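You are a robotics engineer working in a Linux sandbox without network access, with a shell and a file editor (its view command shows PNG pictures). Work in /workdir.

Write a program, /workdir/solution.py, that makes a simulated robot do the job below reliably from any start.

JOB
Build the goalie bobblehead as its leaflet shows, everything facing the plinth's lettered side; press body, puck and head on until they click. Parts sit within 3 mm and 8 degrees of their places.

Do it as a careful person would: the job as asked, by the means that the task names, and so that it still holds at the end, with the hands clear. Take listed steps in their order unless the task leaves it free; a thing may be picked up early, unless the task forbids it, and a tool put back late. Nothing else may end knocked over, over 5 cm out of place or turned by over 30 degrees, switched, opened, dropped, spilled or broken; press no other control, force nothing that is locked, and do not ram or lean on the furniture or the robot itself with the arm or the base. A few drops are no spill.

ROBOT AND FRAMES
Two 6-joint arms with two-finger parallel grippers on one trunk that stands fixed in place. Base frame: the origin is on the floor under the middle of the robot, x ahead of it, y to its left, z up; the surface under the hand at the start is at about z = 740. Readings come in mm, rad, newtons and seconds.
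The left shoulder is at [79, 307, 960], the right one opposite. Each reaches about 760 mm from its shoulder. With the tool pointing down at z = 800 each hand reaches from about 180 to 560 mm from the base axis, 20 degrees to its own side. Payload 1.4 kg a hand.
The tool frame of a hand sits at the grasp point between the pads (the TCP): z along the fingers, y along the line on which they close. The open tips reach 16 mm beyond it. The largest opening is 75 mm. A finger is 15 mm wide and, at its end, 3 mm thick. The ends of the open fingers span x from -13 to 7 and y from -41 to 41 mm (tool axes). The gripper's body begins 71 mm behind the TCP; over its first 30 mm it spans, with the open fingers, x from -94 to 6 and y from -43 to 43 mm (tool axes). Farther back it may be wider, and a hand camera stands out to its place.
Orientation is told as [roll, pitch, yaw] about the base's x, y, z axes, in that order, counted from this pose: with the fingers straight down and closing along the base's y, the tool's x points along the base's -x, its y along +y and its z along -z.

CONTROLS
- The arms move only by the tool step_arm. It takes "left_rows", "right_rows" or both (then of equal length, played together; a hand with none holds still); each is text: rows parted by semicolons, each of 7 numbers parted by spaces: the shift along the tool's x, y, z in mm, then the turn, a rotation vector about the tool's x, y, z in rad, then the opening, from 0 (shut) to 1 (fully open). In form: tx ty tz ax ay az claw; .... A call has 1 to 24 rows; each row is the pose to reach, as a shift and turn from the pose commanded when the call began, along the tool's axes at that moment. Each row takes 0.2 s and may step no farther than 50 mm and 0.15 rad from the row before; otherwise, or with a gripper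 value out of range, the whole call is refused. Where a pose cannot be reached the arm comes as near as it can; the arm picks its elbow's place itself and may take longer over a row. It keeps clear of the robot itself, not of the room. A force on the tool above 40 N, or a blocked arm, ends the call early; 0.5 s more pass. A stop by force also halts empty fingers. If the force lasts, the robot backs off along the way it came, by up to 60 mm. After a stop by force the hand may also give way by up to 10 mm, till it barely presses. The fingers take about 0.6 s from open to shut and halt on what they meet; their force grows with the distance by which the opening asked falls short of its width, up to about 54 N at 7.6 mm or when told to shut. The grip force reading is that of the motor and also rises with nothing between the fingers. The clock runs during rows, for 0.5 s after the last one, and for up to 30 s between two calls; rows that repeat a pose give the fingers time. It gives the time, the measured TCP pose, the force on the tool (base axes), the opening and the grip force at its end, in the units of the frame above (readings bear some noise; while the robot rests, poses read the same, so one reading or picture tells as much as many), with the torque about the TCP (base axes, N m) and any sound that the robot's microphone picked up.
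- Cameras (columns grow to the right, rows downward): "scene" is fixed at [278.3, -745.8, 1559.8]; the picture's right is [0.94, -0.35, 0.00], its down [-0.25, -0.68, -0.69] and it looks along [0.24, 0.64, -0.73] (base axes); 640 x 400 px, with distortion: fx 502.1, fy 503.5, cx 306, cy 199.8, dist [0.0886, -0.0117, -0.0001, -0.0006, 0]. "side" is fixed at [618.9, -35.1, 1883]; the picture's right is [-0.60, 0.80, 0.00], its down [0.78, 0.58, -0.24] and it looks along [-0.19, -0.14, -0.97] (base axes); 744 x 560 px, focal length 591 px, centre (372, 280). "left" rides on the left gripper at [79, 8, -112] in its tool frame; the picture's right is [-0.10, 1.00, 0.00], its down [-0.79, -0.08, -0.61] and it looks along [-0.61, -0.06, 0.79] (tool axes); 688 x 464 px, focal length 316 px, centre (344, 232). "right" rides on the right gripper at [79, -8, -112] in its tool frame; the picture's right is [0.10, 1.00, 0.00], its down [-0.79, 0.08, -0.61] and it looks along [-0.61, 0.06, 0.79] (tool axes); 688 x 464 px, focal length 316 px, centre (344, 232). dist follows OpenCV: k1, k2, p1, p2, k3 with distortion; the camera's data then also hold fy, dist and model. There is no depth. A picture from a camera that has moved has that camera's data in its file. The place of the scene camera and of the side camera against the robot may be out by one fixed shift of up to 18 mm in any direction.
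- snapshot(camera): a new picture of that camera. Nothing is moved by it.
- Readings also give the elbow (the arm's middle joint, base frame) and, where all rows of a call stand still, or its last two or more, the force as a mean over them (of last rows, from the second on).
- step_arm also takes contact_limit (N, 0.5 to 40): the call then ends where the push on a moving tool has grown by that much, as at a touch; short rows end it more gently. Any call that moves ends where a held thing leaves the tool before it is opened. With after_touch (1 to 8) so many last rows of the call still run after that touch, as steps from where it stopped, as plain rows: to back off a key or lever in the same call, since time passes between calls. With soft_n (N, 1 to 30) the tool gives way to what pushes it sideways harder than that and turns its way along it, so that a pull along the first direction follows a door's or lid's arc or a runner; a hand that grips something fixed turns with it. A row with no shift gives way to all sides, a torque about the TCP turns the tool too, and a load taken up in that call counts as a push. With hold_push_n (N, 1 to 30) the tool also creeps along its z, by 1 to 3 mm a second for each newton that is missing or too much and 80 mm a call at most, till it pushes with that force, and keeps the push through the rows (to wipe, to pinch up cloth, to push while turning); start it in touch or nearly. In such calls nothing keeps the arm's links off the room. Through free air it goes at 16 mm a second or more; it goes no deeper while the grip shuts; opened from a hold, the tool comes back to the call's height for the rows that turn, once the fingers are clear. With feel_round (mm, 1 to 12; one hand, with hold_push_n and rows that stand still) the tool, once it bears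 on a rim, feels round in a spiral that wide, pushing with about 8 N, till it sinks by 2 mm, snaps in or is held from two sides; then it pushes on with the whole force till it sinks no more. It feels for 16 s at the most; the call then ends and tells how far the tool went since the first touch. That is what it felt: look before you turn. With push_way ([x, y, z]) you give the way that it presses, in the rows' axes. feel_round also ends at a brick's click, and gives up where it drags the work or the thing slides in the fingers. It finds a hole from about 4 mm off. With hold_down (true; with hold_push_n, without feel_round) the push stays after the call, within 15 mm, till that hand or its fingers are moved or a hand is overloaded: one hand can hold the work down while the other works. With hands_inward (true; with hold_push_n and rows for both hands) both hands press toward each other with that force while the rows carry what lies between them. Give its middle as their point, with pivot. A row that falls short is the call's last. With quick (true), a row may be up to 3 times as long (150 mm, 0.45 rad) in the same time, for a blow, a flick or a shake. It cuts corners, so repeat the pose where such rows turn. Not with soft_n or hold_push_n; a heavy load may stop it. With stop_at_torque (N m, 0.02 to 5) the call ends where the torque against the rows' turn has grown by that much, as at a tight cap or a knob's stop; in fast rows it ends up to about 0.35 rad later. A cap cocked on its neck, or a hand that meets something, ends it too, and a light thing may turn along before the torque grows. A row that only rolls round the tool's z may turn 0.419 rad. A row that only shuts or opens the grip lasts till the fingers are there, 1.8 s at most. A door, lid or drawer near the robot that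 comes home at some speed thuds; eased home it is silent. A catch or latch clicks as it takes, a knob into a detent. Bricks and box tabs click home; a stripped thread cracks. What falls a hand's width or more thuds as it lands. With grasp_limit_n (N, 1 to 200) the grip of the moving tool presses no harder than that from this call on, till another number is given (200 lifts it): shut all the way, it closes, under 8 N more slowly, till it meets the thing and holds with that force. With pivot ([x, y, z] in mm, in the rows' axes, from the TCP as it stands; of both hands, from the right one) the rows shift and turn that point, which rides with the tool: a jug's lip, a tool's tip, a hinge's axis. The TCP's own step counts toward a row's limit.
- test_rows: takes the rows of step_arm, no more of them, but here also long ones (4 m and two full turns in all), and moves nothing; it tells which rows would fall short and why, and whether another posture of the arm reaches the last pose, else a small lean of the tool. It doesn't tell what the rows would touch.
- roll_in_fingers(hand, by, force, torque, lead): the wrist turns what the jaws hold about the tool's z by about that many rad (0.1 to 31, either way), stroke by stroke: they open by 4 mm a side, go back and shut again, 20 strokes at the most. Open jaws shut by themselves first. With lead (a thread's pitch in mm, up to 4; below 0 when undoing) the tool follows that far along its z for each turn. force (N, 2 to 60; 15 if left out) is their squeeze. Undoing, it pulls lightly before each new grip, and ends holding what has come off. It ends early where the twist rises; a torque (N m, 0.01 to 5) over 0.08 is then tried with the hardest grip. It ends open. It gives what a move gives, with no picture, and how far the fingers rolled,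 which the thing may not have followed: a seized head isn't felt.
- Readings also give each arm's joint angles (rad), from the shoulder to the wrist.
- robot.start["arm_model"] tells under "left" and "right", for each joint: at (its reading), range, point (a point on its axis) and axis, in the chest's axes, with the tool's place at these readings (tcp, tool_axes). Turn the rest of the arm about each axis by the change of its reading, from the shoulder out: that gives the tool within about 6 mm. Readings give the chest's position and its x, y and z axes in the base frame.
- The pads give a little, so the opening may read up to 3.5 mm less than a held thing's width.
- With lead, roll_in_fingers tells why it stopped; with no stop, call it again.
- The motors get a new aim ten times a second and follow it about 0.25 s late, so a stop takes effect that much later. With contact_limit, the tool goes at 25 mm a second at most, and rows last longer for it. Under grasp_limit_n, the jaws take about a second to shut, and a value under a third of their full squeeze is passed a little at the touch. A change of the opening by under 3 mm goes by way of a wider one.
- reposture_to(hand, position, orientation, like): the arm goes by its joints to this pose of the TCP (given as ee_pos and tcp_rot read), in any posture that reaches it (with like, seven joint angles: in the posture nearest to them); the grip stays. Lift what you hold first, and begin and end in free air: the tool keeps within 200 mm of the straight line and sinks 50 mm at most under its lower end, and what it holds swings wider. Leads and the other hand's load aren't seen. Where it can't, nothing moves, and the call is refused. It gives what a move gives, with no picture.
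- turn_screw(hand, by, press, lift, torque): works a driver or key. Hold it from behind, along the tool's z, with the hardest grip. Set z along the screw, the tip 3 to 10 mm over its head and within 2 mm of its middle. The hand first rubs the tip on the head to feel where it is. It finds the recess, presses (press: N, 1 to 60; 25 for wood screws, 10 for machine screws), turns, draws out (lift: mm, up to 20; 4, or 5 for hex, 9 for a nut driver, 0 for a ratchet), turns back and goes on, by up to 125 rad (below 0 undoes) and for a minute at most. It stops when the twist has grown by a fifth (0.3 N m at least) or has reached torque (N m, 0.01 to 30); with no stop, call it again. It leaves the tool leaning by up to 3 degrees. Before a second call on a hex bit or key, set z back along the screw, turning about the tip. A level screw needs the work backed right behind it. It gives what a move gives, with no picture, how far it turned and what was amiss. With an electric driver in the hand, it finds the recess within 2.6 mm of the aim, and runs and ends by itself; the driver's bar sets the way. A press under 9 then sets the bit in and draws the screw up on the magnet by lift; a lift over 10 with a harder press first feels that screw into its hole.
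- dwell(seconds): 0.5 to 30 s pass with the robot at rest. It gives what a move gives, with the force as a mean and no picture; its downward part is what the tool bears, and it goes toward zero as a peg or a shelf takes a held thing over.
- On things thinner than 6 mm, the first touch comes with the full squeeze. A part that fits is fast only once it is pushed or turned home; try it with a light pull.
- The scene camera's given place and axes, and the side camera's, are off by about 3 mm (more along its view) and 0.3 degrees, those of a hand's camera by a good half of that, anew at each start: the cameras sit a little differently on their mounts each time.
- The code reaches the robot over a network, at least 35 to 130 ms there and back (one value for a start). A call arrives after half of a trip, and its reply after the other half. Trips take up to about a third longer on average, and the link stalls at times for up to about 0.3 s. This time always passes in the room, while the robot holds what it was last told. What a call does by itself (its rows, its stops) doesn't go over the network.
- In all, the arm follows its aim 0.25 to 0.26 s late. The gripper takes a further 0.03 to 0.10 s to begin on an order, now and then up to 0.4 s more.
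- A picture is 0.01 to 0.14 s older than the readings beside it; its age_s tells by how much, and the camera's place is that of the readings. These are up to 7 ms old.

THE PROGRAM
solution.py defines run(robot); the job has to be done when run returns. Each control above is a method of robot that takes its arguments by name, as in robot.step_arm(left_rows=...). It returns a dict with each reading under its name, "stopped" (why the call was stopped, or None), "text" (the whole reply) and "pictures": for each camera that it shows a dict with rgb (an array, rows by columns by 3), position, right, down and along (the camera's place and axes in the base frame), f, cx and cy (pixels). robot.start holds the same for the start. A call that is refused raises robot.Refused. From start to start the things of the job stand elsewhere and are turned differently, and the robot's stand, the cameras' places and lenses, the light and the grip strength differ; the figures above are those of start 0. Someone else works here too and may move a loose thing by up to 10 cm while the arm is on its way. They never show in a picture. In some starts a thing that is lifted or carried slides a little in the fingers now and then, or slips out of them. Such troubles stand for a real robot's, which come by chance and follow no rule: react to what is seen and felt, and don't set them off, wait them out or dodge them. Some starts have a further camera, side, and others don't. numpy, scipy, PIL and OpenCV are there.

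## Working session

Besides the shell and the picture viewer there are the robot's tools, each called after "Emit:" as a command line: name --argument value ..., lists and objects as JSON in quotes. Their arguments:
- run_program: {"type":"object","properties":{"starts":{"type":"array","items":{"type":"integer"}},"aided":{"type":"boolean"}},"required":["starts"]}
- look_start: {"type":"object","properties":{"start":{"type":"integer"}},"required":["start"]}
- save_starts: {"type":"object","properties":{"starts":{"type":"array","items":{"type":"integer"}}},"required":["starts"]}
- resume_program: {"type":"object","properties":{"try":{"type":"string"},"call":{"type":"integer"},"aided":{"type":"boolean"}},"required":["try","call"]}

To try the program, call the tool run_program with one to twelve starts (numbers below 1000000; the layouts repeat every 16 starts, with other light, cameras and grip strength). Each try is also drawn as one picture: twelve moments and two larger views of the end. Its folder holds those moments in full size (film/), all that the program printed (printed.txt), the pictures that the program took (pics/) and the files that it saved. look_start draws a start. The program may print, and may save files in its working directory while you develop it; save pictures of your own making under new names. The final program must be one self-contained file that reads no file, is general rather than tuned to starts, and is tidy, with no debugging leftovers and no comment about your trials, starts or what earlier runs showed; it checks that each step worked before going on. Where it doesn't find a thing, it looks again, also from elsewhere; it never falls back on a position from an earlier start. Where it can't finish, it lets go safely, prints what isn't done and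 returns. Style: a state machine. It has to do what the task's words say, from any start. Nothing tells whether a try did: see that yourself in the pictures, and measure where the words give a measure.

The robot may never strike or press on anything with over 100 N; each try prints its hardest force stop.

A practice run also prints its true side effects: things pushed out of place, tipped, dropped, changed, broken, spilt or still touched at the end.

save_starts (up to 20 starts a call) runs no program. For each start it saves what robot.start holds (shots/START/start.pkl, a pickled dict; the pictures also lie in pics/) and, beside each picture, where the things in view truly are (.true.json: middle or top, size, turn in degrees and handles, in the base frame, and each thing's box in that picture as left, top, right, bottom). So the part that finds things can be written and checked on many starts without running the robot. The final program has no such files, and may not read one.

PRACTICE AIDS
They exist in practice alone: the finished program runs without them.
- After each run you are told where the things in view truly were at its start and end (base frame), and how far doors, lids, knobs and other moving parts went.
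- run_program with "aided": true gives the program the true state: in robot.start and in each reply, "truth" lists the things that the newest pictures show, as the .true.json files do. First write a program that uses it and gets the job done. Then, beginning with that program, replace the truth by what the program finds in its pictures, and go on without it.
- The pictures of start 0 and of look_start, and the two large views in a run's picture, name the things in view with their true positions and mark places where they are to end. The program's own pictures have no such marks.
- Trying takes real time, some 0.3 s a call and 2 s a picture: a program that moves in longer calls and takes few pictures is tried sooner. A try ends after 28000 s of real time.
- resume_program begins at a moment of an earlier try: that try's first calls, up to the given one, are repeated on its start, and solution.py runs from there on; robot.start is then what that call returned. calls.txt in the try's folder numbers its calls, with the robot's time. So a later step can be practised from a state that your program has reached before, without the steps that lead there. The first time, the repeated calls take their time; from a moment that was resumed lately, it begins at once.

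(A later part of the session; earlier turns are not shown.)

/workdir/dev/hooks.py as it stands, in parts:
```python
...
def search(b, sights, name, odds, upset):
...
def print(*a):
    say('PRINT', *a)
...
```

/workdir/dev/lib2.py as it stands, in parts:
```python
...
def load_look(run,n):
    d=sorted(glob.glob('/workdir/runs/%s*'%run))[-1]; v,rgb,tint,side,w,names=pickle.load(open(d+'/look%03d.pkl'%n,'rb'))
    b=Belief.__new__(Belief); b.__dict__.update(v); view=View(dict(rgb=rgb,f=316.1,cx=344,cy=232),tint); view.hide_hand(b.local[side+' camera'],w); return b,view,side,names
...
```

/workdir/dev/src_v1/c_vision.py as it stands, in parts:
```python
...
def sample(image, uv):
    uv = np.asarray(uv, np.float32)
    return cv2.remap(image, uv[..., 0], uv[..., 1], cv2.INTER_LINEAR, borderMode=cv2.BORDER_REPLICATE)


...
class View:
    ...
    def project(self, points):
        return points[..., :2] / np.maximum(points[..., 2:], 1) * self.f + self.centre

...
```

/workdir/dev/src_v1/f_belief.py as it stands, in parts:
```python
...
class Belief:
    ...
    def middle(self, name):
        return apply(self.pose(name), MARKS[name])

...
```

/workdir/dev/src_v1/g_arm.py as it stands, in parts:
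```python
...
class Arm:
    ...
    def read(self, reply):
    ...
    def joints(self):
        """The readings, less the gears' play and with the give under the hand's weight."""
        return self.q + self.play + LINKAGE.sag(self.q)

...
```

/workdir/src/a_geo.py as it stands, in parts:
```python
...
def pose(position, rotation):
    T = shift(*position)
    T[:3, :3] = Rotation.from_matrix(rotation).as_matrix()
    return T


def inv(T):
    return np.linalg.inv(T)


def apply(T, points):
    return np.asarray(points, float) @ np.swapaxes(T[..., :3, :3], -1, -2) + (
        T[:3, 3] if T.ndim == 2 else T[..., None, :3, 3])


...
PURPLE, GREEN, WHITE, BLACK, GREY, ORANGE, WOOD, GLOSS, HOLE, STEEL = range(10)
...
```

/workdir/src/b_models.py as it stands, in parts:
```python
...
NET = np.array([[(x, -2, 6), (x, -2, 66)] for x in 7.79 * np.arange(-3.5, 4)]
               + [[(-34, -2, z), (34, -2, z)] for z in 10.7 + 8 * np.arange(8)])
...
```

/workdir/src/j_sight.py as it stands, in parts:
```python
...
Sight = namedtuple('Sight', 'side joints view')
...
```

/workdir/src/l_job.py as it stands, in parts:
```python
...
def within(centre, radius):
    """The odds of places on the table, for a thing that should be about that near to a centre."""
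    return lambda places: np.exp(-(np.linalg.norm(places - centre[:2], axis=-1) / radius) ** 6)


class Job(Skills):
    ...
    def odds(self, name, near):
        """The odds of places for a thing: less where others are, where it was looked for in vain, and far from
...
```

```bash
cd /workdir; cat src/j_sight.py src/c_vision.py
```

```text
# ---------------------------------------------------------------- finding things

# A first sieve: circles (height, radius) about a thing's middle and the paints that should show on them.
BARE = -1
PROBES = {'plinth': [(16, 8, [GLOSS]), (14, 26, [GLOSS]), (9, 78, [BARE])],
          'rest': [(45, 14, [PURPLE]), (87, 2, [GREEN]), (40, 75, [BARE])],
          'body': [(76, 7, [PURPLE, WHITE]), (80, 12, [PURPLE, GREEN]), (28, 8, [WHITE, GREEN, GREY]), (40, 52, [BARE])],
          'head': [(48, 10, [PURPLE]), (32, 18, [PURPLE, WHITE]), (32, 52, [BARE])],
          'puck': [(5, 3, [BLACK]), (5, 17, [BARE]), (5, 26, [BARE])]}
FALLEN_PROBES = {'backdrop': [(3, 8, [PURPLE, GREY]), (3, 18, [PURPLE, GREY]), (3, 68, [BARE])],
                 'body': [(20, 9, [PURPLE]), (18, 18, [PURPLE, GREEN, BLACK]), (10, 75, [BARE])],
                 'stick': [(3, 3, [BLACK]), (3, 30, [BARE])],
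                 'head': [(26, 8, [PURPLE, WHITE]), (26, 18, [PURPLE, WHITE]), (26, 52, [BARE])],
                 'puck': [(8, 3, [BLACK]), (8, 20, [BARE]), (8, 28, [BARE])]}
SEEN = {**dict.fromkeys(SHAPES, 0.42), 'plinth': 0.5, 'backdrop': 0.55}    # the least score of a true fit
Sight = namedtuple('Sight', 'side joints view')
Finding = namedtuple('Finding', 'score belief')


def as_at(belief, sight):
    """The belief with the arm where it was for this picture."""
    belief = belief.moved()
    belief.arm_moved(sight.side, sight.joints)
    return belief


def in_view(view, T, name):
    return view.shows(view.project(apply(T, MARKS[name][None])))[0]


def sieve(view, camera, probes, odds_of_place):
    """The likeliest places on the table for a thing, by the colours in a picture: (promise, x, y)."""
    cells = np.stack(np.meshgrid(np.arange(120, 860, 5.0), np.arange(-800, 650, 5.0), TABLE), -1)[:, :, 0]
    promise = odds_of_place(cells[..., :2])
    for height, radius, paints in probes:
        centre = apply(inv(camera), cells + height * UP)
        odds = blur(view.odds[..., paints].sum(-1).clip(0, 1) * view.clear, 0.7)
        reach = radius * view.f / centre[..., 2:].clip(50)
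        circle = [sample(odds, view.project(centre) + reach * way) for way in turn('z', ROUND[::2])[:, :2, 0]]
        promise = promise * np.mean(circle, axis=0) * view.shows(view.project(centre))
    peaks = (promise == ndimage.maximum_filter(promise, 13)) & (promise > 0.02)
    return sorted(zip(promise[peaks], *cells[peaks][:, :2].T), reverse=True)[:3]


def seek(belief, view, camera, name, rounds=2):
    """Searches for a thing with all that sits on it. Returns how well it shows, and the belief so guided."""
    family = belief.family(name)
    others = belief.scene(camera, [other for other in belief.things() if other not in family])
    for _ in range(rounds):
        group = belief.scene(camera, family)
        score, T = Finder(view, group, belief.spread(name, camera), others).search(group)
        belief = belief.told(name, camera, T, doubt(2, 2, 0.03, 0.03))
    return score, belief


def fit(prior, guess, view, camera, name):
    """Fits a thing with all that sits on it. Returns how well it then shows, and the belief."""
    shown = prior.family(name)
    everything = shown + [other for other in prior.things() if other not in shown]

    def outlines(trial):
        scene = trial.scene(camera, everything)
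        edges = {member: outline(view, scene, i) for i, member in enumerate(shown)}
        if 'backdrop' in edges:
            edges['backdrop'] = with_net(view, scene, shown.index('backdrop'), edges['backdrop'])
        return edges

    fitted, share = prior.fitted(view, camera, outlines, guess, (2.5, 2, 1.5, 1, 1))
    before, after = (sum(len(edges.uv) for edges in outlines(each).values()) for each in (prior, fitted))
    return Finding((seek(fitted, view, camera, name, 1)[0] + share) / 2 * min(1, 1.3 * after / (before + 1)), fitted)


def best(findings):
    return max(findings, key=lambda finding: finding.score)


def find_again(belief, view, camera, name, trust=0.04):
    """Fits a thing where it is expected, and also as if it had been shifted or had slid.

    The second fit is taken only if it scores better by more than `trust`.
    """
    steady = fit(belief, seek(belief, view, camera, name)[1], view, camera, name)
    if steady.score + trust > 1:
        return steady
    parent, jolted, pivot = belief.parent[name], belief.moved(), np.eye(4)
    if parent == 'world':
        jolted.jolt(name, 12, 0.2)
    elif parent in SIDES:
        pivot = inv(belief.local[name])
        jolted.loosen(name, [0.7, 0.5, 0.7, 0.04, 0.12, 0.04], pivot)
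        jolted.loosen(name, doubt(1, 6, 0, 0), inv(belief.pose(name)) @ shift(*belief.middle(name)))
    else:
        jolted.loosen(name, doubt(1, 2, 0.08, 0.03))
    guess, findings = seek(jolted, view, camera, name)[1], [steady._replace(score=steady.score + trust)]
    for lean in (0, -0.07, 0.07, -0.14, 0.14) if name == 'backdrop' else (0,):
        change = np.zeros(len(belief.P))
        change[belief.block[name]] = adjoint(shift(*pivot[:3, 3]))[:, 3] * lean
        findings.append(fit(jolted, guess.moved(change), view, camera, name))
    return steady if best(findings) is findings[0] else best(findings)


def still_there(belief, sights, name):
    """Whether any of these pictures shows a thing about where it is believed to be."""
    for sight in sights:
        there, camera = as_at(belief, sight), sight.side + ' camera'
        if in_view(sight.view, there.pose(name, camera), name) and find_again(there, sight.view, camera, name).score > 0.5:
            return True
    return False


def settled(belief, camera, name, T):
    """A part's pose, slid along the line of sight to where it rests on the table, the plinth or the rest."""
    way = unit(belief.pose(camera)[:3, 3] - apply(T, MARKS[name]))
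    poses = shift(*np.outer(way, np.arange(-60, 120, 2.0))) @ T
    points = apply(poses, SHAPES[name].skin)
    gaps = [points[..., 2] - TABLE]
    gaps += [shape.distance(apply(inv(base), points)) for shape, base in belief.scene('world', ['plinth', 'rest'])]
    return poses[np.argmax(np.min(gaps, axis=(0, 2)) > -0.8)]


def recognise(belief, view, camera, name, poses):
    """Tries a loose thing at each of these poses, roughly, and returns the best finding."""
    trials = [seek(belief.with_loose(name, T, 15, 0.2), view, camera, name, 1) for T in poses]
    findings = []
    for (_, guess), T in sorted(zip(trials, poses), key=lambda pair: -pair[0][0])[:3 + len(poses) // 20]:
        prior = belief.with_loose(name, shift(*(guess.pose(name) - T)[:2, 3]) @ T, 30, 0.3)
        guess = prior.told(name, camera, guess.pose(name, camera), doubt(3, 3, 0.1, 0.1))
        finding = fit(prior, seek(guess, view, camera, name, 2)[1], view, camera, name)
        if name in SEATS and T[2, 2] < 0.95:
            prior = belief.with_loose(name, settled(belief, camera, name, finding.belief.pose(name)), 10, 0.1)
            finding = fit(prior, seek(prior, view, camera, name, 2)[1], view, camera, name)
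        findings.append(finding)
    return best(findings)


def right_way_up(belief, view, camera):
    """The belief with the puck turned over, if the face that shows says so: the underside has the pin's hole."""
    T = belief.pose('puck', camera)
    facing = unit(inv(T)[:3, 3])[2]

    def ring(radius, x=0, y=0):
        points = apply(T @ shift(x, y, SHAPES['puck'].high[2] * (facing > 0)), radius * turn('z', ROUND)[:, :3, 0])
        return sample(view.rgb, view.project(points[None])).mean(-1) + 5

    middle = min(ring(0.7, x, y).mean() for x, y in itertools.product((-1, 0, 1), repeat=2)) / np.percentile(ring(5), 25)
    if facing > 0.2 and middle < 0.6 or facing < -0.2 and middle > 0.9:
        belief, over = belief.moved(), shift(*2 * MARKS['puck']) @ turn('x', np.pi)
        belief.put('puck', belief.parent['puck'], belief.local['puck'] @ over, doubt(1, 1, 0.03, 0))
    return belief


def poses_at(belief, camera, name, x, y, fallen):
    """The poses of a thing that stands, or has fallen, where a place on the table shows; it faces all ways."""
    turns = 1 if name == 'puck' and not fallen else 12 if name in ('puck', 'head') and fallen else 16
    places = stand(x, y, np.arange(turns) * 2 * np.pi / turns)
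    if not fallen:
        return places @ shift(*-MARKS[name][:2])
    lays = [pose((0, 0, FALLEN_PROBES[name][0][0]), SHAPES[name].lying(down)[:3, :3]) for down in DOWN[name]]
    return [settled(belief, camera, name, T) for lay in lays for T in places @ lay @ shift(*-MARKS[name])]


def known_poses(belief, name):
    """Where a thing was last seen, and the seats that a part may have dropped into."""
    seats = [seats[name] for seats in (IN_REST, SEATS) if name in seats and seats[name].base in belief.things()]
    poses = [belief.pose(seat.base) @ seat.pose @ shift(z=0.3 * seat.depth * seat.clicks) for seat in seats]
    if name in belief.things():
        steps = (0,) if name in SEATS else range(-90, 91, 30)
        poses += [shift(x, y) @ belief.pose(name) for x, y in itertools.product(steps, steps)]
    return poses


def search(belief, sights, name, odds_of_place, upset):
    """Findings of a loose thing in these pictures, each with its picture, the likeliest first.

    A part is also tried lying down if things have been upset, or if it is not seen standing.
    """
    beliefs, found = [as_at(belief, sight) for sight in sights], []

    def attempt(i, poses):
        view, camera = sights[i].view, sights[i].side + ' camera'
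        poses = [T for T in poses if in_view(view, inv(beliefs[i].pose(camera)) @ T, name)]
        if poses:
            score, guess = recognise(beliefs[i], view, camera, name, poses)
            found.append((Finding(score * odds_of_place(guess.middle(name)[:2]) ** 0.3, guess), sights[i]))

    for i in range(len(sights)) if upset or len(sights) == 1 else ():
        attempt(i, known_poses(belief, name))
    for fallen, probes in enumerate((PROBES, FALLEN_PROBES)):
        if name in probes and (upset or max((finding.score for finding, _ in found), default=0) < 0.55):
            leads = [(*lead, i) for i, sight in enumerate(sights)
                     for lead in sieve(sight.view, beliefs[i].pose(sight.side + ' camera'), probes[name], odds_of_place)]
            for _, x, y, i in sorted(leads, reverse=True)[:10 if len(sights) > 1 else 2]:
                poses = poses_at(beliefs[i], sights[i].side + ' camera', name, x, y, fallen)
                attempt(i, poses[::7] if len(poses) > 100 and len(sights) > 1 else poses)
                if fallen and sum(finding.score > 0.7 for finding, _ in found) >= min(3, len(sights)):
                    break

    def merit(pair):
        return pair[0].score + 0.03 * len(agreeing(found, pair[0], name))

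    return sorted(found, key=merit, reverse=True)


def agreeing(found, finding, name):
    """Those of the findings that show a thing about as well, and in about the same pose, as this one."""
    T = finding.belief.pose(name)
    return [(other, sight) for other, sight in found if other.score > finding.score - 0.15
            and np.linalg.norm(other.belief.middle(name) - finding.belief.middle(name)) < 70
            and np.linalg.norm(untwist(inv(T) @ other.belief.pose(name))[3:]) < 0.35]


def joined(belief, found, name):
    """The belief after taking in the best finding and those that agree with it, one from each picture."""
    belief = belief.with_loose(name, found[0][0].belief.pose(name), 50, 0.3)
    for finding, sight in {id(pair[1]): pair for pair in agreeing(found, found[0][0], name)[::-1]}.values():
        prior, camera = as_at(belief, sight), sight.side + ' camera'
        guess = prior.told(name, camera, finding.belief.pose(name, camera), doubt(0.3, 0.3, 0.01, 0.01))
        belief = fit(prior, guess, sight.view, camera, name).belief
    return belief

# ---------------------------------------------------------------- pictures

# Each paint is a blend of two Gaussians: mean and spread of warmth, purpleness and log brightness,
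# all measured against the table. The last two rows are for the table and for everything else.
COLOURS = np.array([
    [(-.16, .24, -.6, .17, .10, .6), (-.32, .51, -.7, .12, .22, .5)],
    [(0.0, -.32, .1, .18, .14, .45), (.50, -.74, -.3, .25, .20, .4)],
    [(-.10, -.01, -.1, .10, .04, .4), (-.28, -.02, .6, .08, .03, .4)],
    [(-.35, .03, -.6, .09, .05, .55), (-.04, .08, -1.5, .18, .08, .6)],
    [(-.18, 0.0, -.3, .10, .03, .4), (-.36, -.01, .3, .09, .04, .4)],
    [(.33, -.05, -.3, .13, .04, .35), (.58, -.12, -.6, .13, .05, .4)],
    [(.35, -.09, -.2, .14, .04, .45), (.15, -.05, .2, .10, .03, .3)],
    [(0.0, .17, -1.5, .18, .09, .5), (-.36, .08, -.2, .08, .08, .7)],
    [(-.38, .04, -.6, .07, .05, .8), (-.33, .17, -1.7, .12, .10, .7)],
    [(-.24, -.01, .3, .13, .03, .5), (-.24, .07, -.7, .12, .07, .6)],
    [(.02, 0.0, 0.0, .08, .025, .2), (.05, 0.0, -.2, .14, .035, .5)],
    [(-.25, -.02, .5, .14, .04, .5), (-.10, 0.0, -.4, .35, .25, .9)]], np.float32)
FINGER_HULLS = np.array([
    [(7, 0, 16), (7, 3, 16), (-2, 0, 16), (-14, 0, 1), (-55, 1, -35), (7, 26, -48), (3, 27, -70), (3, 1, -70)],
    [(-55, 1, -35), (-94, 1, -44), (-94, 1, -70), (3, 1, -70), (3, 27, -70), (3, 27, -58), (3, 1, -58), (-55, 20, -50)]])
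FINGER_RIM = np.array([(-42, 1.8, -24), (-14, -0.8, 1), (-2, -0.65, 14.1), (7, -0.3, 14.1), (7, 2.3, 14.1),
                       (7, 7.0, -12.2), (7, 19.5, -42)])
PALM_HULL = np.array(list(itertools.product((6, -94), (-46, 46), (-56, -120))))
Outline = namedtuple('Outline', 'points uv normal paints')
LINE = -2    # in place of the paints beside an edge, for a thin light line


def sample(image, uv):
    uv = np.asarray(uv, np.float32)
    return cv2.remap(image, uv[..., 0], uv[..., 1], cv2.INTER_LINEAR, borderMode=cv2.BORDER_REPLICATE)


def blur(image, sigma):
    return cv2.GaussianBlur(image, (0, 0), sigma)


def contrast(a, b):
    """The step between two colours, with a change of hue counting threefold, and that per brightness."""
    mean, step = (a + b) / 2, b - a
    along = (step * unit(mean + 5)).sum(-1)
    size = np.sqrt(np.maximum(9 * (step ** 2).sum(-1) - 8 * along ** 2, 0))
    return size, size / (mean.mean(-1) + 12)


def paint_odds(colour):
    """For each paint, the chance that a pixel shows it and not the background; last, that it is the table."""
    mean, spread = COLOURS[..., :3].reshape(-1, 3), COLOURS[..., 3:].reshape(-1, 3)
    square = colour ** 2 @ spread.T ** -2 - 2 * colour @ (mean / spread ** 2).T + ((mean / spread) ** 2).sum(1)
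    density = np.exp(-0.5 * np.minimum(square, 60)) / spread.prod(1)
    density = density[..., ::2] + density[..., 1::2]
    table, other = 0.7 * density[..., -2:-1], 0.3 * density[..., -1:] + 0.01
    return np.concatenate([density[..., :-2] / (density[..., :-2] + table + other), table / (table + other)], -1)


class View:
    """A picture, its colours measured against the table's, and where the hand is not in the way."""

    def __init__(self, picture, table_tint=None):
        self.rgb = picture['rgb'].astype(np.float32)
        self.f, self.centre = picture['f'], np.array([picture['cx'], picture['cy']]) - 0.5
        self.clear = np.ones(self.rgb.shape[:2], np.float32)
        colour = np.log(blur(self.rgb, 0.8) + 3) @ np.float32([[.57, .82, .333], [.25, -1.39, .333], [-.82, .57, .333]])
        tint = colour[::4, ::4, :2].reshape(-1, 2)
        self.tint, spread = ((0.6, 0.09), 0.25) if table_tint is None else (table_tint, 0.1)
        for spread in (spread, 0.12, 0.08):
            weight = np.exp(-0.5 * ((tint - self.tint) ** 2).sum(1) / spread ** 2)
            self.tint = (weight @ tint + 300 * np.array(self.tint)) / (weight.sum() + 300)
        colour[..., :2] -= self.tint
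        wood = np.exp(-0.5 * (colour[::8, ::8, :2] ** 2).sum(-1) / 0.08 ** 2) + 1e-4
        colour[..., 2] -= cv2.resize(blur(wood * colour[::8, ::8, 2], 8) / blur(wood, 8), self.size)
        self.colour = colour

    @property
    def size(self):
        return self.rgb.shape[1::-1]

    def odds(self):
        return paint_odds(self.colour)

    def pixels(self, step=1):
        return np.dstack(np.meshgrid(*(np.arange(0, n, step) for n in self.size)))

    def project(self, points):
        return points[..., :2] / np.maximum(points[..., 2:], 1) * self.f + self.centre

    def rays(self, uv):
        return np.c_[(uv - self.centre) / self.f, np.ones(len(uv))]

    def shows(self, uv):
        inside = ((uv >= 2) & (uv < np.array(self.size) - 3)).all(-1)
        x, y = (uv * inside[..., None]).round().astype(int).T
        return inside & (self.clear[y, x].T > 0.5)

    def hide_hand(self, mount, opening):
        fingers = [(hull + [0, opening / 2, 0]) * [1, side, 1] for hull in FINGER_HULLS for side in (-1, 1)]
        for hull in [PALM_HULL, *fingers]:
            corners = self.project(apply(inv(mount), hull)).round().astype(np.int32)
            cv2.fillConvexPoly(self.clear, cv2.convexHull(corners), 0)
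        self.clear = cv2.erode(self.clear, np.ones((5, 5), np.uint8))

    def window(self, middle, half, zoom):
        """The square round a pixel, made smaller by the factor zoom."""
        part, n = copy.copy(self), int(half / zoom) + 1
        part.f, part.centre = self.f / zoom, (self.centre - middle) / zoom + n
        to_part = np.c_[np.eye(2) / zoom, n - middle / zoom]
        for name, soften, border in (('rgb', 0.6, 1), ('colour', 0.3, 1), ('clear', 0.01, 0)):
            image = blur(getattr(self, name), soften * zoom)
            setattr(part, name, cv2.warpAffine(image, to_part, (2 * n + 1, 2 * n + 1), borderMode=border))
        return part


def cast(scene, rays):
    """Nearest hits of a camera's rays in a list of (shape, pose): depth, which shape, solid, face, paint."""
    depth, hits = np.full(len(rays), np.inf), np.full((4, len(rays)), -1)
    for i, (shape, T) in enumerate(scene):
        d, solid, face = shape.cast(-T[:3, 3] @ T[:3, :3], rays @ T[:3, :3])
        k = d < depth
        depth[k], hits[:, k] = d[k], np.array([np.full(len(d), i), solid, face, shape.paint[solid]])[:, k]
    return depth, *hits


def normals(view, T, points, tangent):
    return unit(view.project(apply(T, points + 0.01 * tangent)) - view.project(apply(T, points)))[:, ::-1] * [1, -1]


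def outline(view, scene, index, spacing=2.5):
    """The visible edges of one shape of a scene, with the paints on their two sides (-1: unknown)."""
    shape, T = scene[index]
    eye = inv(T)[:3, 3]
    points, tangent, solid = shape.rims(eye, spacing * np.linalg.norm(eye - shape.middle) / view.f)
    seen = apply(T, points)
    uv, normal = view.project(seen), normals(view, T, points, tangent)
    k = np.flatnonzero(view.shows(uv) & (seen[:, 2] > 20))
    k = k[cast(scene, view.rays(uv[k]))[0] > seen[k, 2] - 0.4]
    beside = np.vstack([uv[k] + pixels * normal[k] for pixels in (-0.7, 0.7, -3, 3)])
    _, owner, hit, face, paint = (a.reshape(4, -1) for a in cast(scene, view.rays(beside)))
    own = (owner == index) & (hit == solid[k])
    crease = own.all(0) & (face[0] != face[1])    # one that is close to a rim cannot be told from it
    keep = own[:2].any(0) & ((paint[0] != paint[1]) | (owner[0] != owner[1]) | crease)
    k = k[keep]
    return Outline(points[k], uv[k], normal[k], paint[:2, keep].T)


def with_net(view, scene, index, edges):
    """A backdrop's outline together with the lines of its net, where they show apart."""
    T = scene[index][1]
    points = np.linspace(NET[:, 0], NET[:, 1], 24).reshape(-1, 3)
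    tangent = np.tile(unit(NET[:, 1] - NET[:, 0]), (24, 1))
    seen, normal = apply(T, points), normals(view, T, points, tangent)
    uv = view.project(seen)
    apart = np.abs(((view.project(apply(T, points + 8 * np.abs(tangent[:, ::-1]))) - uv) * normal).sum(1))
    k = view.shows(uv) & (apart > 6) & (cast(scene, view.rays(uv))[0] > seen[:, 2] - 0.4)
    return Outline(*map(np.concatenate, zip(edges, (points[k], uv[k], normal[k], np.full((k.sum(), 2), LINE)))))


def match(view, edges, sigma):
    """How far along its normal each edge lies in the picture, and how well it shows (0 to 1)."""
    t = np.arange(-int(2.5 * sigma) - 3, int(2.5 * sigma) + 3.1, 0.5)
    uv = edges.uv[:, None] + t[:, None] * edges.normal[:, None]
    rgb, odds = sample(view.rgb, uv), paint_odds(sample(view.colour, uv))
    strength, size = contrast(rgb[:, :-4], rgb[:, 4:])[1], contrast(rgb[:, :-4] ** 1.5, rgb[:, 4:] ** 1.5)[0]
    line, light = edges.paints[:, 0] == LINE, rgb[..., 1]
    size[line] = np.maximum(2 * light[:, 2:-2] - light[:, :-4] - light[:, 4:], 0)[line]
    strength[line] = 2 * size[line] / (light[line, 2:-2] + 12)
    left, mid, right, t, each = size[:, :-2], size[:, 1:-1], size[:, 2:], t[3:-3], np.arange(len(uv))
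    merit = ((mid >= left) & (mid > right)) * (strength / (strength + 0.2))[:, 1:-1]
    first, second = (odds[each, :, paint] * (paint >= 0)[:, None] for paint in edges.paints.T)
    change = (first - second)[:, :-6] - (first - second)[:, 6:]
    best = each, (merit * np.exp(1.5 * change.clip(-1, 1) - 0.5 * (t / sigma) ** 2)).argmax(1)
    vertex = (left - right)[best] / (2 * (left - 2 * mid + right)[best] - 1e-6)
    return t[best[1]] + 0.5 * np.clip(vertex, -0.5, 0.5), merit[best]


def pixel_jacobian(view, T, points, normal):
    """How edge points move along their normals in the picture when their shape moves in its own axes."""
    seen, normal = apply(T, points), np.broadcast_to(normal, (len(points), 2))
    pull = np.c_[normal, -(normal * seen[:, :2] / seen[:, 2:]).sum(1)] * view.f / seen[:, 2:] @ T[:3, :3]
    return np.c_[pull, np.cross(points, pull)]


class Finder:
    """Searches the piece of a picture where a group of shapes may be, by colours and edges together."""
    PAINTS = len(COLOURS) - 1

    def __init__(self, view, group, spread, others=()):
        self.spread, self.random = spread + 1e-8 * np.eye(6), np.random.default_rng(0)
        points = np.vstack([apply(T, shape.corners) for shape, T in group])
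        uv = view.project(points).clip(-40, np.array(view.size) + 40)
        centre, radius = (uv.min(0) + uv.max(0)) / 2, np.ptp(uv, axis=0).max() / 2
        J = self.flow(view, group[0][1], points.mean(0, keepdims=True))[0]
        doubt = min(np.sqrt(np.diag(J @ spread @ J.T).max()), 150)
        zoom = max(1, radius / 55, doubt / 25)
        self.view = view.window(centre, radius + 3 * doubt + 8 * zoom, zoom)
        pixels = self.view.pixels()
        hidden = cast(others, self.view.rays(pixels.reshape(-1, 2)))[0] < points[:, 2].mean()
        self.clear = self.view.clear * ~hidden.reshape(pixels.shape[:2])
        self.view.clear = np.ones_like(self.clear)
        steps = [1.3 * np.array([np.cos(a), np.sin(a)]) for a in np.arange(8) * np.pi / 8]
        edge = np.dstack([contrast(*(sample(self.view.rgb, pixels + s * step) for s in (-1, 1)))[1] for step in steps])
        edge = edge / (edge + 0.25)
        cues = np.dstack([2 * paint_odds(self.view.colour) - 1, 2 * edge - 1.4 * np.roll(edge, 4, axis=2) - 0.2])
        self.cues = [blur(cues * self.clear[..., None], sigma) for sigma in (2.2, 1.2, 0.7, 0.3)]

    @staticmethod
    def flow(view, T, points):
        return np.stack([pixel_jacobian(view, T, apply(inv(T), points), axis) for axis in np.eye(2)], 1)

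    def template(self, group):
        """The cues that the group should show, as rows of point, pixel, cue and weight."""
        edges = [outline(self.view, group, i) for i in range(len(group))]
        points = np.vstack([apply(T, e.points) for (_, T), e in zip(group, edges)])
        _, uv, normal, paints = map(np.concatenate, zip(*edges))
        way = (np.arctan2(normal[:, 1], normal[:, 0]) * 8 / np.pi).round() % 8
        outward = normal * np.where(paints[:, :1] < 0, -2.5, 2.5)
        pixels = self.random.uniform(uv.min(0), uv.max(0), (700, 2)) if len(uv) else uv
        depth, *_, paint = cast(group, self.view.rays(pixels))
        kinds = ((np.c_[points, uv, self.PAINTS + way], 0.5),
                 (np.c_[points, uv + outward, paints.max(1)][paints.min(1) < 0], -0.2),
                 (np.c_[self.view.rays(pixels) * depth.clip(0, 1e4)[:, None], pixels, paint][paint >= 0], 0.3))
        kinds = [(self.random.permutation(rows)[:160], weight) for rows, weight in kinds]
        return np.vstack([np.c_[rows, np.full(len(rows), weight / max(len(rows), 8))] for rows, weight in kinds])

    def search(self, group, draws=2000):
        """Shifts the group within its doubt. Returns the best score and the first shape's pose there."""
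        rows, T = self.template(group), group[0][1]
        if len(rows) < 20:
            return 0.0, T
        root = np.linalg.cholesky(self.spread)
        flow = (self.flow(self.view, T, rows[:, :3]) @ root).reshape(-1, 6)
        z = 1.3 * self.random.standard_normal((draws, 6))
        for cues, reach in zip(self.cues, (2.0, 1.0, 0.5, 0.5)):
            uv = rows[:, 3:5] + (z @ flow.T).reshape(len(z), -1, 2)
            x, y = (uv + 0.5).clip(0, len(cues) - 1).astype(int).transpose(2, 0, 1)
            share = np.maximum(self.clear[y, x] @ np.abs(rows[:, 6]), 0.45)
            score = cues[y, x, rows[:, 5].astype(int)] @ rows[:, 6] * 1.1 / (share + 0.1) - 0.003 * (z ** 2).sum(1)
            order = np.argsort(-score)[:int(10 * reach)]
            best, jitter = z[order[0]], np.linalg.cholesky(inv(np.eye(6) + flow.T @ flow / len(rows) / reach ** 2))
            z = np.r_[z[order], self.random.choice(z[order], draws // 3) + self.random.normal(size=(draws // 3, 6)) @ jitter.T]
        return score.max(), T @ twist(root @ best)


def finger_outline(view, T, opening):
    """The silhouettes of the two fingers, for a hand whose pose before the camera is T."""
    pieces = []
    for side in (-1, 1):
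        rim = (FINGER_RIM + [0, opening / 2, 0]) * [1, side, 1]
        for a, b in zip(rim, rim[1:]):
            t = np.linspace(0, 1, int(np.linalg.norm(b - a) / 1.6) + 2)[1:-1, None]
            pieces.append((a + t * (b - a), (b - a) * np.ones_like(t), np.tile([BLACK, -1][::side], t.shape)))
    points, tangent, paints = map(np.vstack, zip(*pieces))
    return Outline(points, view.project(apply(T, points)), normals(view, T, points, tangent), paints)
```

```bash
cd /workdir; cat dev/lib2.py dev/ed.py dev/looks.py; python3 - <<'E'
import cv2,numpy as np
ims=[cv2.resize(cv2.imread('/workdir/runs/028_start2/look%03d.jpg'%n),(300,300)) for n in (21,25,31,36,49,55,58,62)]
cv2.imwrite('/tmp/looks.png',np.vstack([np.hstack(ims[:4]),np.hstack(ims[4:])]))
E
```

```text
import sys,pickle,json,glob,os,time
from PIL import Image
for f in sorted(glob.glob('/workdir/src/*.py')): exec(compile(open(f).read(),f,'exec'))
np.set_printoptions(linewidth=200,suppress=True,precision=2)
_s=open('/workdir/dev/lib.py').read(); exec(_s[_s.index('def tile'):_s.index('def coarse')])
def truth_poses(things):
    W={}
    for t in things:
        for w,n,off,dy in(('bobblehead plinth','plinth',(0,0),0),('goalie body','body',(0,5.5),0),('bear head','head',(0,2),-90),('backdrop board','backdrop',(0,0),0),('goalie stick','stick',(5.5,0),0),('tiny puck','puck',(0,0),0)):
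            if w in t['name']: W[n]=shift(*t['centre'][:2],t['foot_top_z'][0])@turn('z',np.radians(t['yaw']+dy))@shift(*off)
    return W
def layout(s):
    W=truth_poses([t for f in glob.glob(f'/workdir/shots/{s}/pics/*.true.json') for t in json.load(open(f))['things']])
    W.setdefault('plinth',stand(605,-150,-np.pi/2)); W['rest']=W['backdrop']@inv(IN_REST['backdrop'].pose); return W
class Fake:
    def __init__(s,n): s.start=pickle.load(open(f'/workdir/shots/{n}/start.pkl','rb'))
def load_look(run,n):
    d=sorted(glob.glob('/workdir/runs/%s*'%run))[-1]; v,rgb,tint,side,w,names=pickle.load(open(d+'/look%03d.pkl'%n,'rb'))
    b=Belief.__new__(Belief); b.__dict__.update(v); view=View(dict(rgb=rgb,f=316.1,cx=344,cy=232),tint); view.hide_hand(b.local[side+' camera'],w); return b,view,side,names
def load_survey(run,name='survey.pkl'):
    d=sorted(glob.glob('/workdir/runs/%s*'%run))[-1]; v,S=pickle.load(open(d+'/'+name,'rb'))
    b=Belief.__new__(Belief); b.__dict__.update(v); sights=[]
    for side,q,rgb,tint in S:
        view=View(dict(rgb=rgb,f=316.1,cx=344,cy=232),tint); view.hide_hand(b.local[side+' camera'],75); sights.append(Sight(side,q,view))
    return b,sights
def cameras(b,sights):
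    out=[]
    for side,q,view in sights: c=b.moved(); c.arm_moved(side,q); out.append((view,c.pose(side+' camera')))
    return out
def sub(f,a,b,n=1):
    f='/workdir/'+f; s=open(f).read(); assert s.count(a)==n,(f,a,s.count(a)); open(f,'w').write(s.replace(a,b))
def between(f,a,b,new):
    f='/workdir/'+f; s=open(f).read(); i=s.index(a); j=s.index(b,i+1) if b else len(s); open(f,'w').write(s[:i]+new+s[j:])
import sys,glob,cv2,numpy as np
d=sorted(glob.glob('/workdir/runs/%s*'%sys.argv[1]))[-1]; ns=[]
for a in sys.argv[2:]:
    lo,*hi=map(int,a.split('-')); ns+=range(lo,(hi or [lo])[0]+1)
ims=[i for i in(cv2.imread(d+'/look%03d.jpg'%n) for n in ns) if i is not None]; n=len(ims); cols=min(n,3 if n<=6 else 4 if n<=12 else 6); s=480 if n<=6 else 380 if n<=12 else 270
W=np.zeros((s*((n+cols-1)//cols),s*cols,3),np.uint8)
for j,i in enumerate(ims): W[j//cols*s:j//cols*s+s,j%cols*s:j%cols*s+s]=cv2.resize(i,(s,s),interpolation=cv2.INTER_AREA)
cv2.imwrite('/tmp/looks.png',W)
```

View /tmp/looks.png

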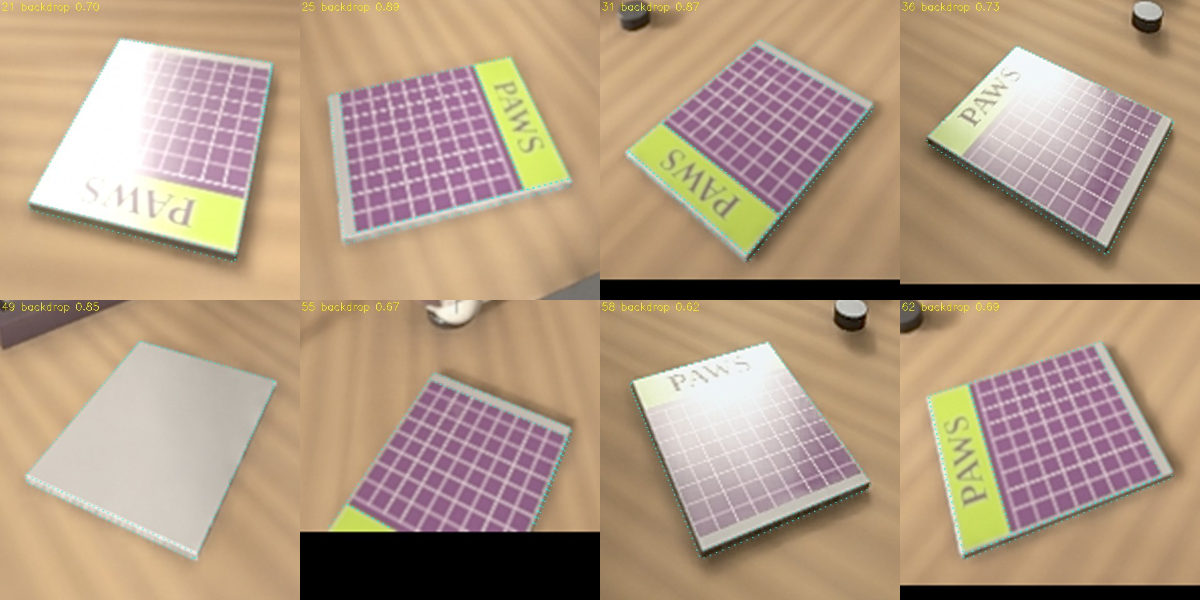

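```bash
cd /workdir; cat > /tmp/t.py <<'E'
exec(open('/workdir/dev/lib2.py').read())
def purple(view,T):
    return sample(view.odds[..., PURPLE], view.project(apply(T, np.linspace(NET[:, 0], NET[:, 1], 24)))).mean()
for n in (21,25,31,36,49,55,58,62):
    b,view,side,names=load_look('028_start2',n); cam=side+' camera'
    s=Sight(side,b.joints[side],view); found=search(b,[s],'backdrop',within(b.middle('backdrop'),190),True)
    print(n,[(round(f.score,2),'front' if inv(f.belief.pose('backdrop',cam))[1,3]<0 else 'back',round(float(purple(view,f.belief.pose('backdrop',cam))),2)) for f,_ in found])
E
python3 /tmp/t.py; sed -n 1,222p src/a_geo.py
```

```text
21 [(np.float64(0.73), 'back', 0.51), (np.float64(0.6), 'front', 0.49)]
25 [(np.float64(0.92), 'front', 0.91), (np.float64(0.62), 'back', 0.94)]
31 [(np.float64(0.9), 'front', 0.91), (np.float64(0.9), 'front', 0.91)]
36 [(np.float64(0.75), 'back', 0.34), (np.float64(0.73), 'front', 0.47)]
49 [(np.float64(0.85), 'back', 0.02), (np.float64(0.85), 'back', 0.02)]
55 [(np.float64(0.87), 'front', 0.89), (np.float64(0.49), 'back', 0.06), (np.float64(0.42), 'front', 0.58)]
58 [(np.float64(0.8), 'back', 0.38), (np.float64(0.55), 'front', 0.36)]
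62 [(np.float64(0.9), 'front', 0.91), (np.float64(0.63), 'back', 0.95)]
"""Builds the goalie bobblehead: backdrop, body, stick, puck and head, in the leaflet's order.

The hand cameras fit solid models of the parts to their pictures. A Kalman filter joins these
fits with the arms' readings, so it knows the parts, the grips and the arms' own errors together.
A state machine plans a grip for each part, steers it over its seat by sight and presses it home.
Lengths are in mm, angles in rad. A part's x runs to its viewer's right, y to its back, z up.
"""
import contextlib
import copy
import functools
import itertools
from collections import Counter, namedtuple

import cv2
import numpy as np
from scipy import ndimage
from scipy.spatial import Delaunay
from scipy.spatial.distance import cdist
from scipy.spatial.transform import Rotation

TABLE = 740.0
UP = np.array([0.0, 0.0, 1.0])


class Trouble(Exception):
    """A step did not work."""


# ---------------------------------------------------------------- poses

def unit(v):
    return v / np.maximum(np.linalg.norm(v, axis=-1, keepdims=True), 1e-12)


def shift(x=0.0, y=0.0, z=0.0):
    x, y, z = np.broadcast_arrays(x, y, z)
    T = np.tile(np.eye(4), x.shape + (1, 1))
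    T[..., :3, 3] = np.stack([x, y, z], -1)
    return T


def turn(axis, angle):
    i, j = {'x': (1, 2), 'y': (2, 0), 'z': (0, 1)}[axis]
    T = np.tile(np.eye(4), np.shape(angle) + (1, 1))
    T[..., i, i] = T[..., j, j] = np.cos(angle)
    T[..., j, i] = np.sin(angle)
    T[..., i, j] = -np.sin(angle)
    return T


def pose(position, rotation):
    T = shift(*position)
    T[:3, :3] = Rotation.from_matrix(rotation).as_matrix()
    return T


def inv(T):
    return np.linalg.inv(T)


def apply(T, points):
    return np.asarray(points, float) @ np.swapaxes(T[..., :3, :3], -1, -2) + (
        T[:3, 3] if T.ndim == 2 else T[..., None, :3, 3])


def twist(v):
    return pose(v[:3], Rotation.from_rotvec(v[3:]).as_matrix())


def untwist(T):
    return np.r_[T[:3, 3], Rotation.from_matrix(T[:3, :3]).as_rotvec()]


def adjoint(T):
    """Turns a small motion told in the frame T into the same motion told in T's parent frame."""
    R = T[:3, :3]
    return np.block([[R, np.cross(T[:3, 3], R.T).T], [np.zeros((3, 3)), R]])


def heading(T):
    return np.arctan2(T[..., 1, 0], T[..., 0, 0])


def wrap(angle):
    return (angle + np.pi) % (2 * np.pi) - np.pi


def stand(x, y, yaw):
    return shift(x, y, TABLE) @ turn('z', yaw)


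def standing(T):
    return T[2, 2] > 0.99 and abs(T[2, 3] - TABLE) < 3


ROUND = np.arange(24) * np.pi / 12
FINGERS_DOWN = turn('y', np.pi)

# ---------------------------------------------------------------- solids

PURPLE, GREEN, WHITE, BLACK, GREY, ORANGE, WOOD, GLOSS, HOLE, STEEL = range(10)
Solid = namedtuple('Solid', 'round paint centre half axes')


def ball(paint, centre, radii):
    return [Solid(3, paint, centre, np.ones(3) * radii, np.eye(3))]


def box(paint, centre, half, shear=0.0):
    return [Solid(0, paint, centre, half, np.array([[1, 0, shear], [0, 1, 0], [0, 0, 1]]))]


def rod(paint, a, b, radius):
    a, b = np.array(a, float), np.array(b, float)
    z = unit(b - a)
    x = unit(np.cross([0.31, 0.73, 0.11], z))
    half = (radius, radius, np.linalg.norm(b - a) / 2)
    return [Solid(2, paint, (a + b) / 2, half, np.c_[x, np.cross(z, x), z])]


class Shape:
    """A union of boxes, cylinders and ellipsoids, which are round along 0, 2 or 3 of their axes."""

    def __init__(self, solids):
        self.round, self.paint, self.centre, self.half, self.axes = map(np.array, zip(*solids))
        self.scale = self.axes * self.half[:, None, :]
        self.unscale = inv(self.scale)
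        extent = np.abs(self.scale).sum(2)
        self.radius = np.where(self.round == 3, self.half.max(1), np.linalg.norm(extent, axis=1))
        self.low, self.high = (self.centre - extent).min(0), (self.centre + extent).max(0)
        self.middle = (self.low + self.high) / 2
        self.corners = np.array(list(itertools.product(*zip(self.low, self.high))))
        cube, curved = np.array(list(itertools.product((-1.0, 0, 1), repeat=3))), np.arange(3) < self.round[:, None, None]
        skin = np.where(curved, unit(cube * curved), cube)
        self.skin = (self.centre[:, None] + skin @ self.scale.transpose(0, 2, 1)).reshape(-1, 3)

    def cast(self, eye, rays):
        """Each ray's nearest hit: how far along the ray (inf for none), which solid, which face."""
        depth = np.full(len(rays), np.inf)
        solid, face = np.full(len(rays), -1), np.zeros(len(rays), int)
        to = self.centre - eye
        near = (to @ unit(rays).T) ** 2 > ((to ** 2).sum(1) - self.radius ** 2)[:, None]
        for i in np.flatnonzero(near.any(1)):
            k, m = np.flatnonzero(near[i]), self.round[i]
            o, d = self.unscale[i] @ -to[i], rays[k] @ self.unscale[i].T
            enter, leave = np.full(len(k), -np.inf), np.full(len(k), np.inf)
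            side = np.zeros(len(k), int)
            with np.errstate(divide='ignore', invalid='ignore'):
                if m:
                    a, b = (d[:, :m] ** 2).sum(1), d[:, :m] @ o[:m]
                    root = np.sqrt(b * b - a * (o[:m] @ o[:m] - 1))
                    enter, leave = (-b - root) / a, (-b + root) / a
                for j in range(m, 3):
                    t = (-1 - o[j]) / d[:, j], (1 - o[j]) / d[:, j]
                    side[np.minimum(*t) > enter] = j + 1
                    enter, leave = np.maximum(enter, np.minimum(*t)), np.minimum(leave, np.maximum(*t))
                hit = (enter <= leave) & (enter > 0) & (enter < depth[k])
            depth[k[hit]], solid[k[hit]], face[k[hit]] = enter[hit], i, side[hit]
        return depth, solid, face

    def rims(self, eye, step):
        """Points about `step` apart on each solid's rim as the eye sees it: places, tangents, solids."""
        pieces, axis = [], np.eye(3)

        def line(i, middle, half):
            n = int(2 * np.linalg.norm(half * self.half[i]) / step)
            t = (2 * np.arange(n)[:, None] + 1 - n) / max(n, 1)
            pieces.append((middle + t * half, np.tile(half, (n, 1)), np.full(n, i)))

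        def ring(i, middle, x, y):
            n = max(6, int(np.pi * np.linalg.norm(np.array([x, y]) * self.half[i], axis=1).sum() / step))
            t = np.arange(n)[:, None] * 2 * np.pi / n
            pieces.append((middle + x * np.cos(t) + y * np.sin(t), y * np.cos(t) - x * np.sin(t), np.full(n, i)))

        for i, m in enumerate(self.round):
            o = self.unscale[i] @ (eye - self.centre[i])
            if m == 0:
                o[2] *= self.paint[i] != HOLE    # a slot's far rim is chamfered and shows no clear edge
                for j, a, b in itertools.product(range(3), (-1, 1), (-1, 1)):
                    if a * o[j - 1] > 1 or b * o[j - 2] > 1:
                        line(i, a * axis[j - 1] + b * axis[j - 2], axis[j])
                continue
            o[m:] = 0
            square = max(o @ o, 1.0)
            x = np.sqrt(1 - 1 / square) * unit(np.cross(o, UP if m == 2 else [0.3, 0.5, 0.8]))
            if m == 3:
                ring(i, o / square, x, np.cross(unit(o), x))
                continue
            for side in (-1, 1):
                ring(i, side * UP, axis[0], axis[1])
                line(i, o / square + side * x, UP)
        place, tangent, solid = map(np.concatenate, zip(*pieces))
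        scale = self.scale[solid]
        return (self.centre[solid] + np.einsum('nij,nj->ni', scale, place),
                unit(np.einsum('nij,nj->ni', scale, tangent)), solid)

    def lying(self, down):
        """The pose, about a spot on the table, in which the shape lies with this direction of it downward."""
        T = pose((0, 0, 0), Rotation.align_vectors([-UP, (1, 0, 0)], [unit(np.array(down, float)), (1, 0.01, 0)], [1e3, 1])[0].as_matrix())
        span = np.abs(T[2, :3] @ self.scale)
        flat = np.arange(3) >= self.round[:, None]
        depth = np.linalg.norm(span * ~flat, axis=1) + (span * flat).sum(1) - self.centre @ T[2, :3]
        return shift(*-apply(T, self.middle)[:2], depth.max()) @ T

    def distance(self, points, radii=0.0):
        """Signed gap between spheres and the surface; far off, their gap to the bounding box."""
        gap = np.linalg.norm(np.maximum(np.maximum(self.low - points, points - self.high), 0), axis=-1)
        near = gap - radii < 35
        p, least = points[near], np.inf
        for m, centre, half, unscale in zip(self.round, self.centre, self.half, self.unscale) if len(p) else ():
            v = (p - centre) @ unscale.T * half + 1e-9
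            if m == 3:
                k = np.linalg.norm(v / half, axis=1)
                d = np.maximum(k * (k - 1) / np.linalg.norm(v / half ** 2, axis=1), (np.abs(v) - half).max(1))
            else:
                v = np.c_[np.hypot(v[:, 0], v[:, 1]), np.abs(v[:, 2])] - half[1:] if m else np.abs(v) - half
                d = np.linalg.norm(np.maximum(v, 0), axis=1) + np.minimum(v.max(1), 0)
            least = np.minimum(least, d)
        gap[near] = least
        return gap - radii
```

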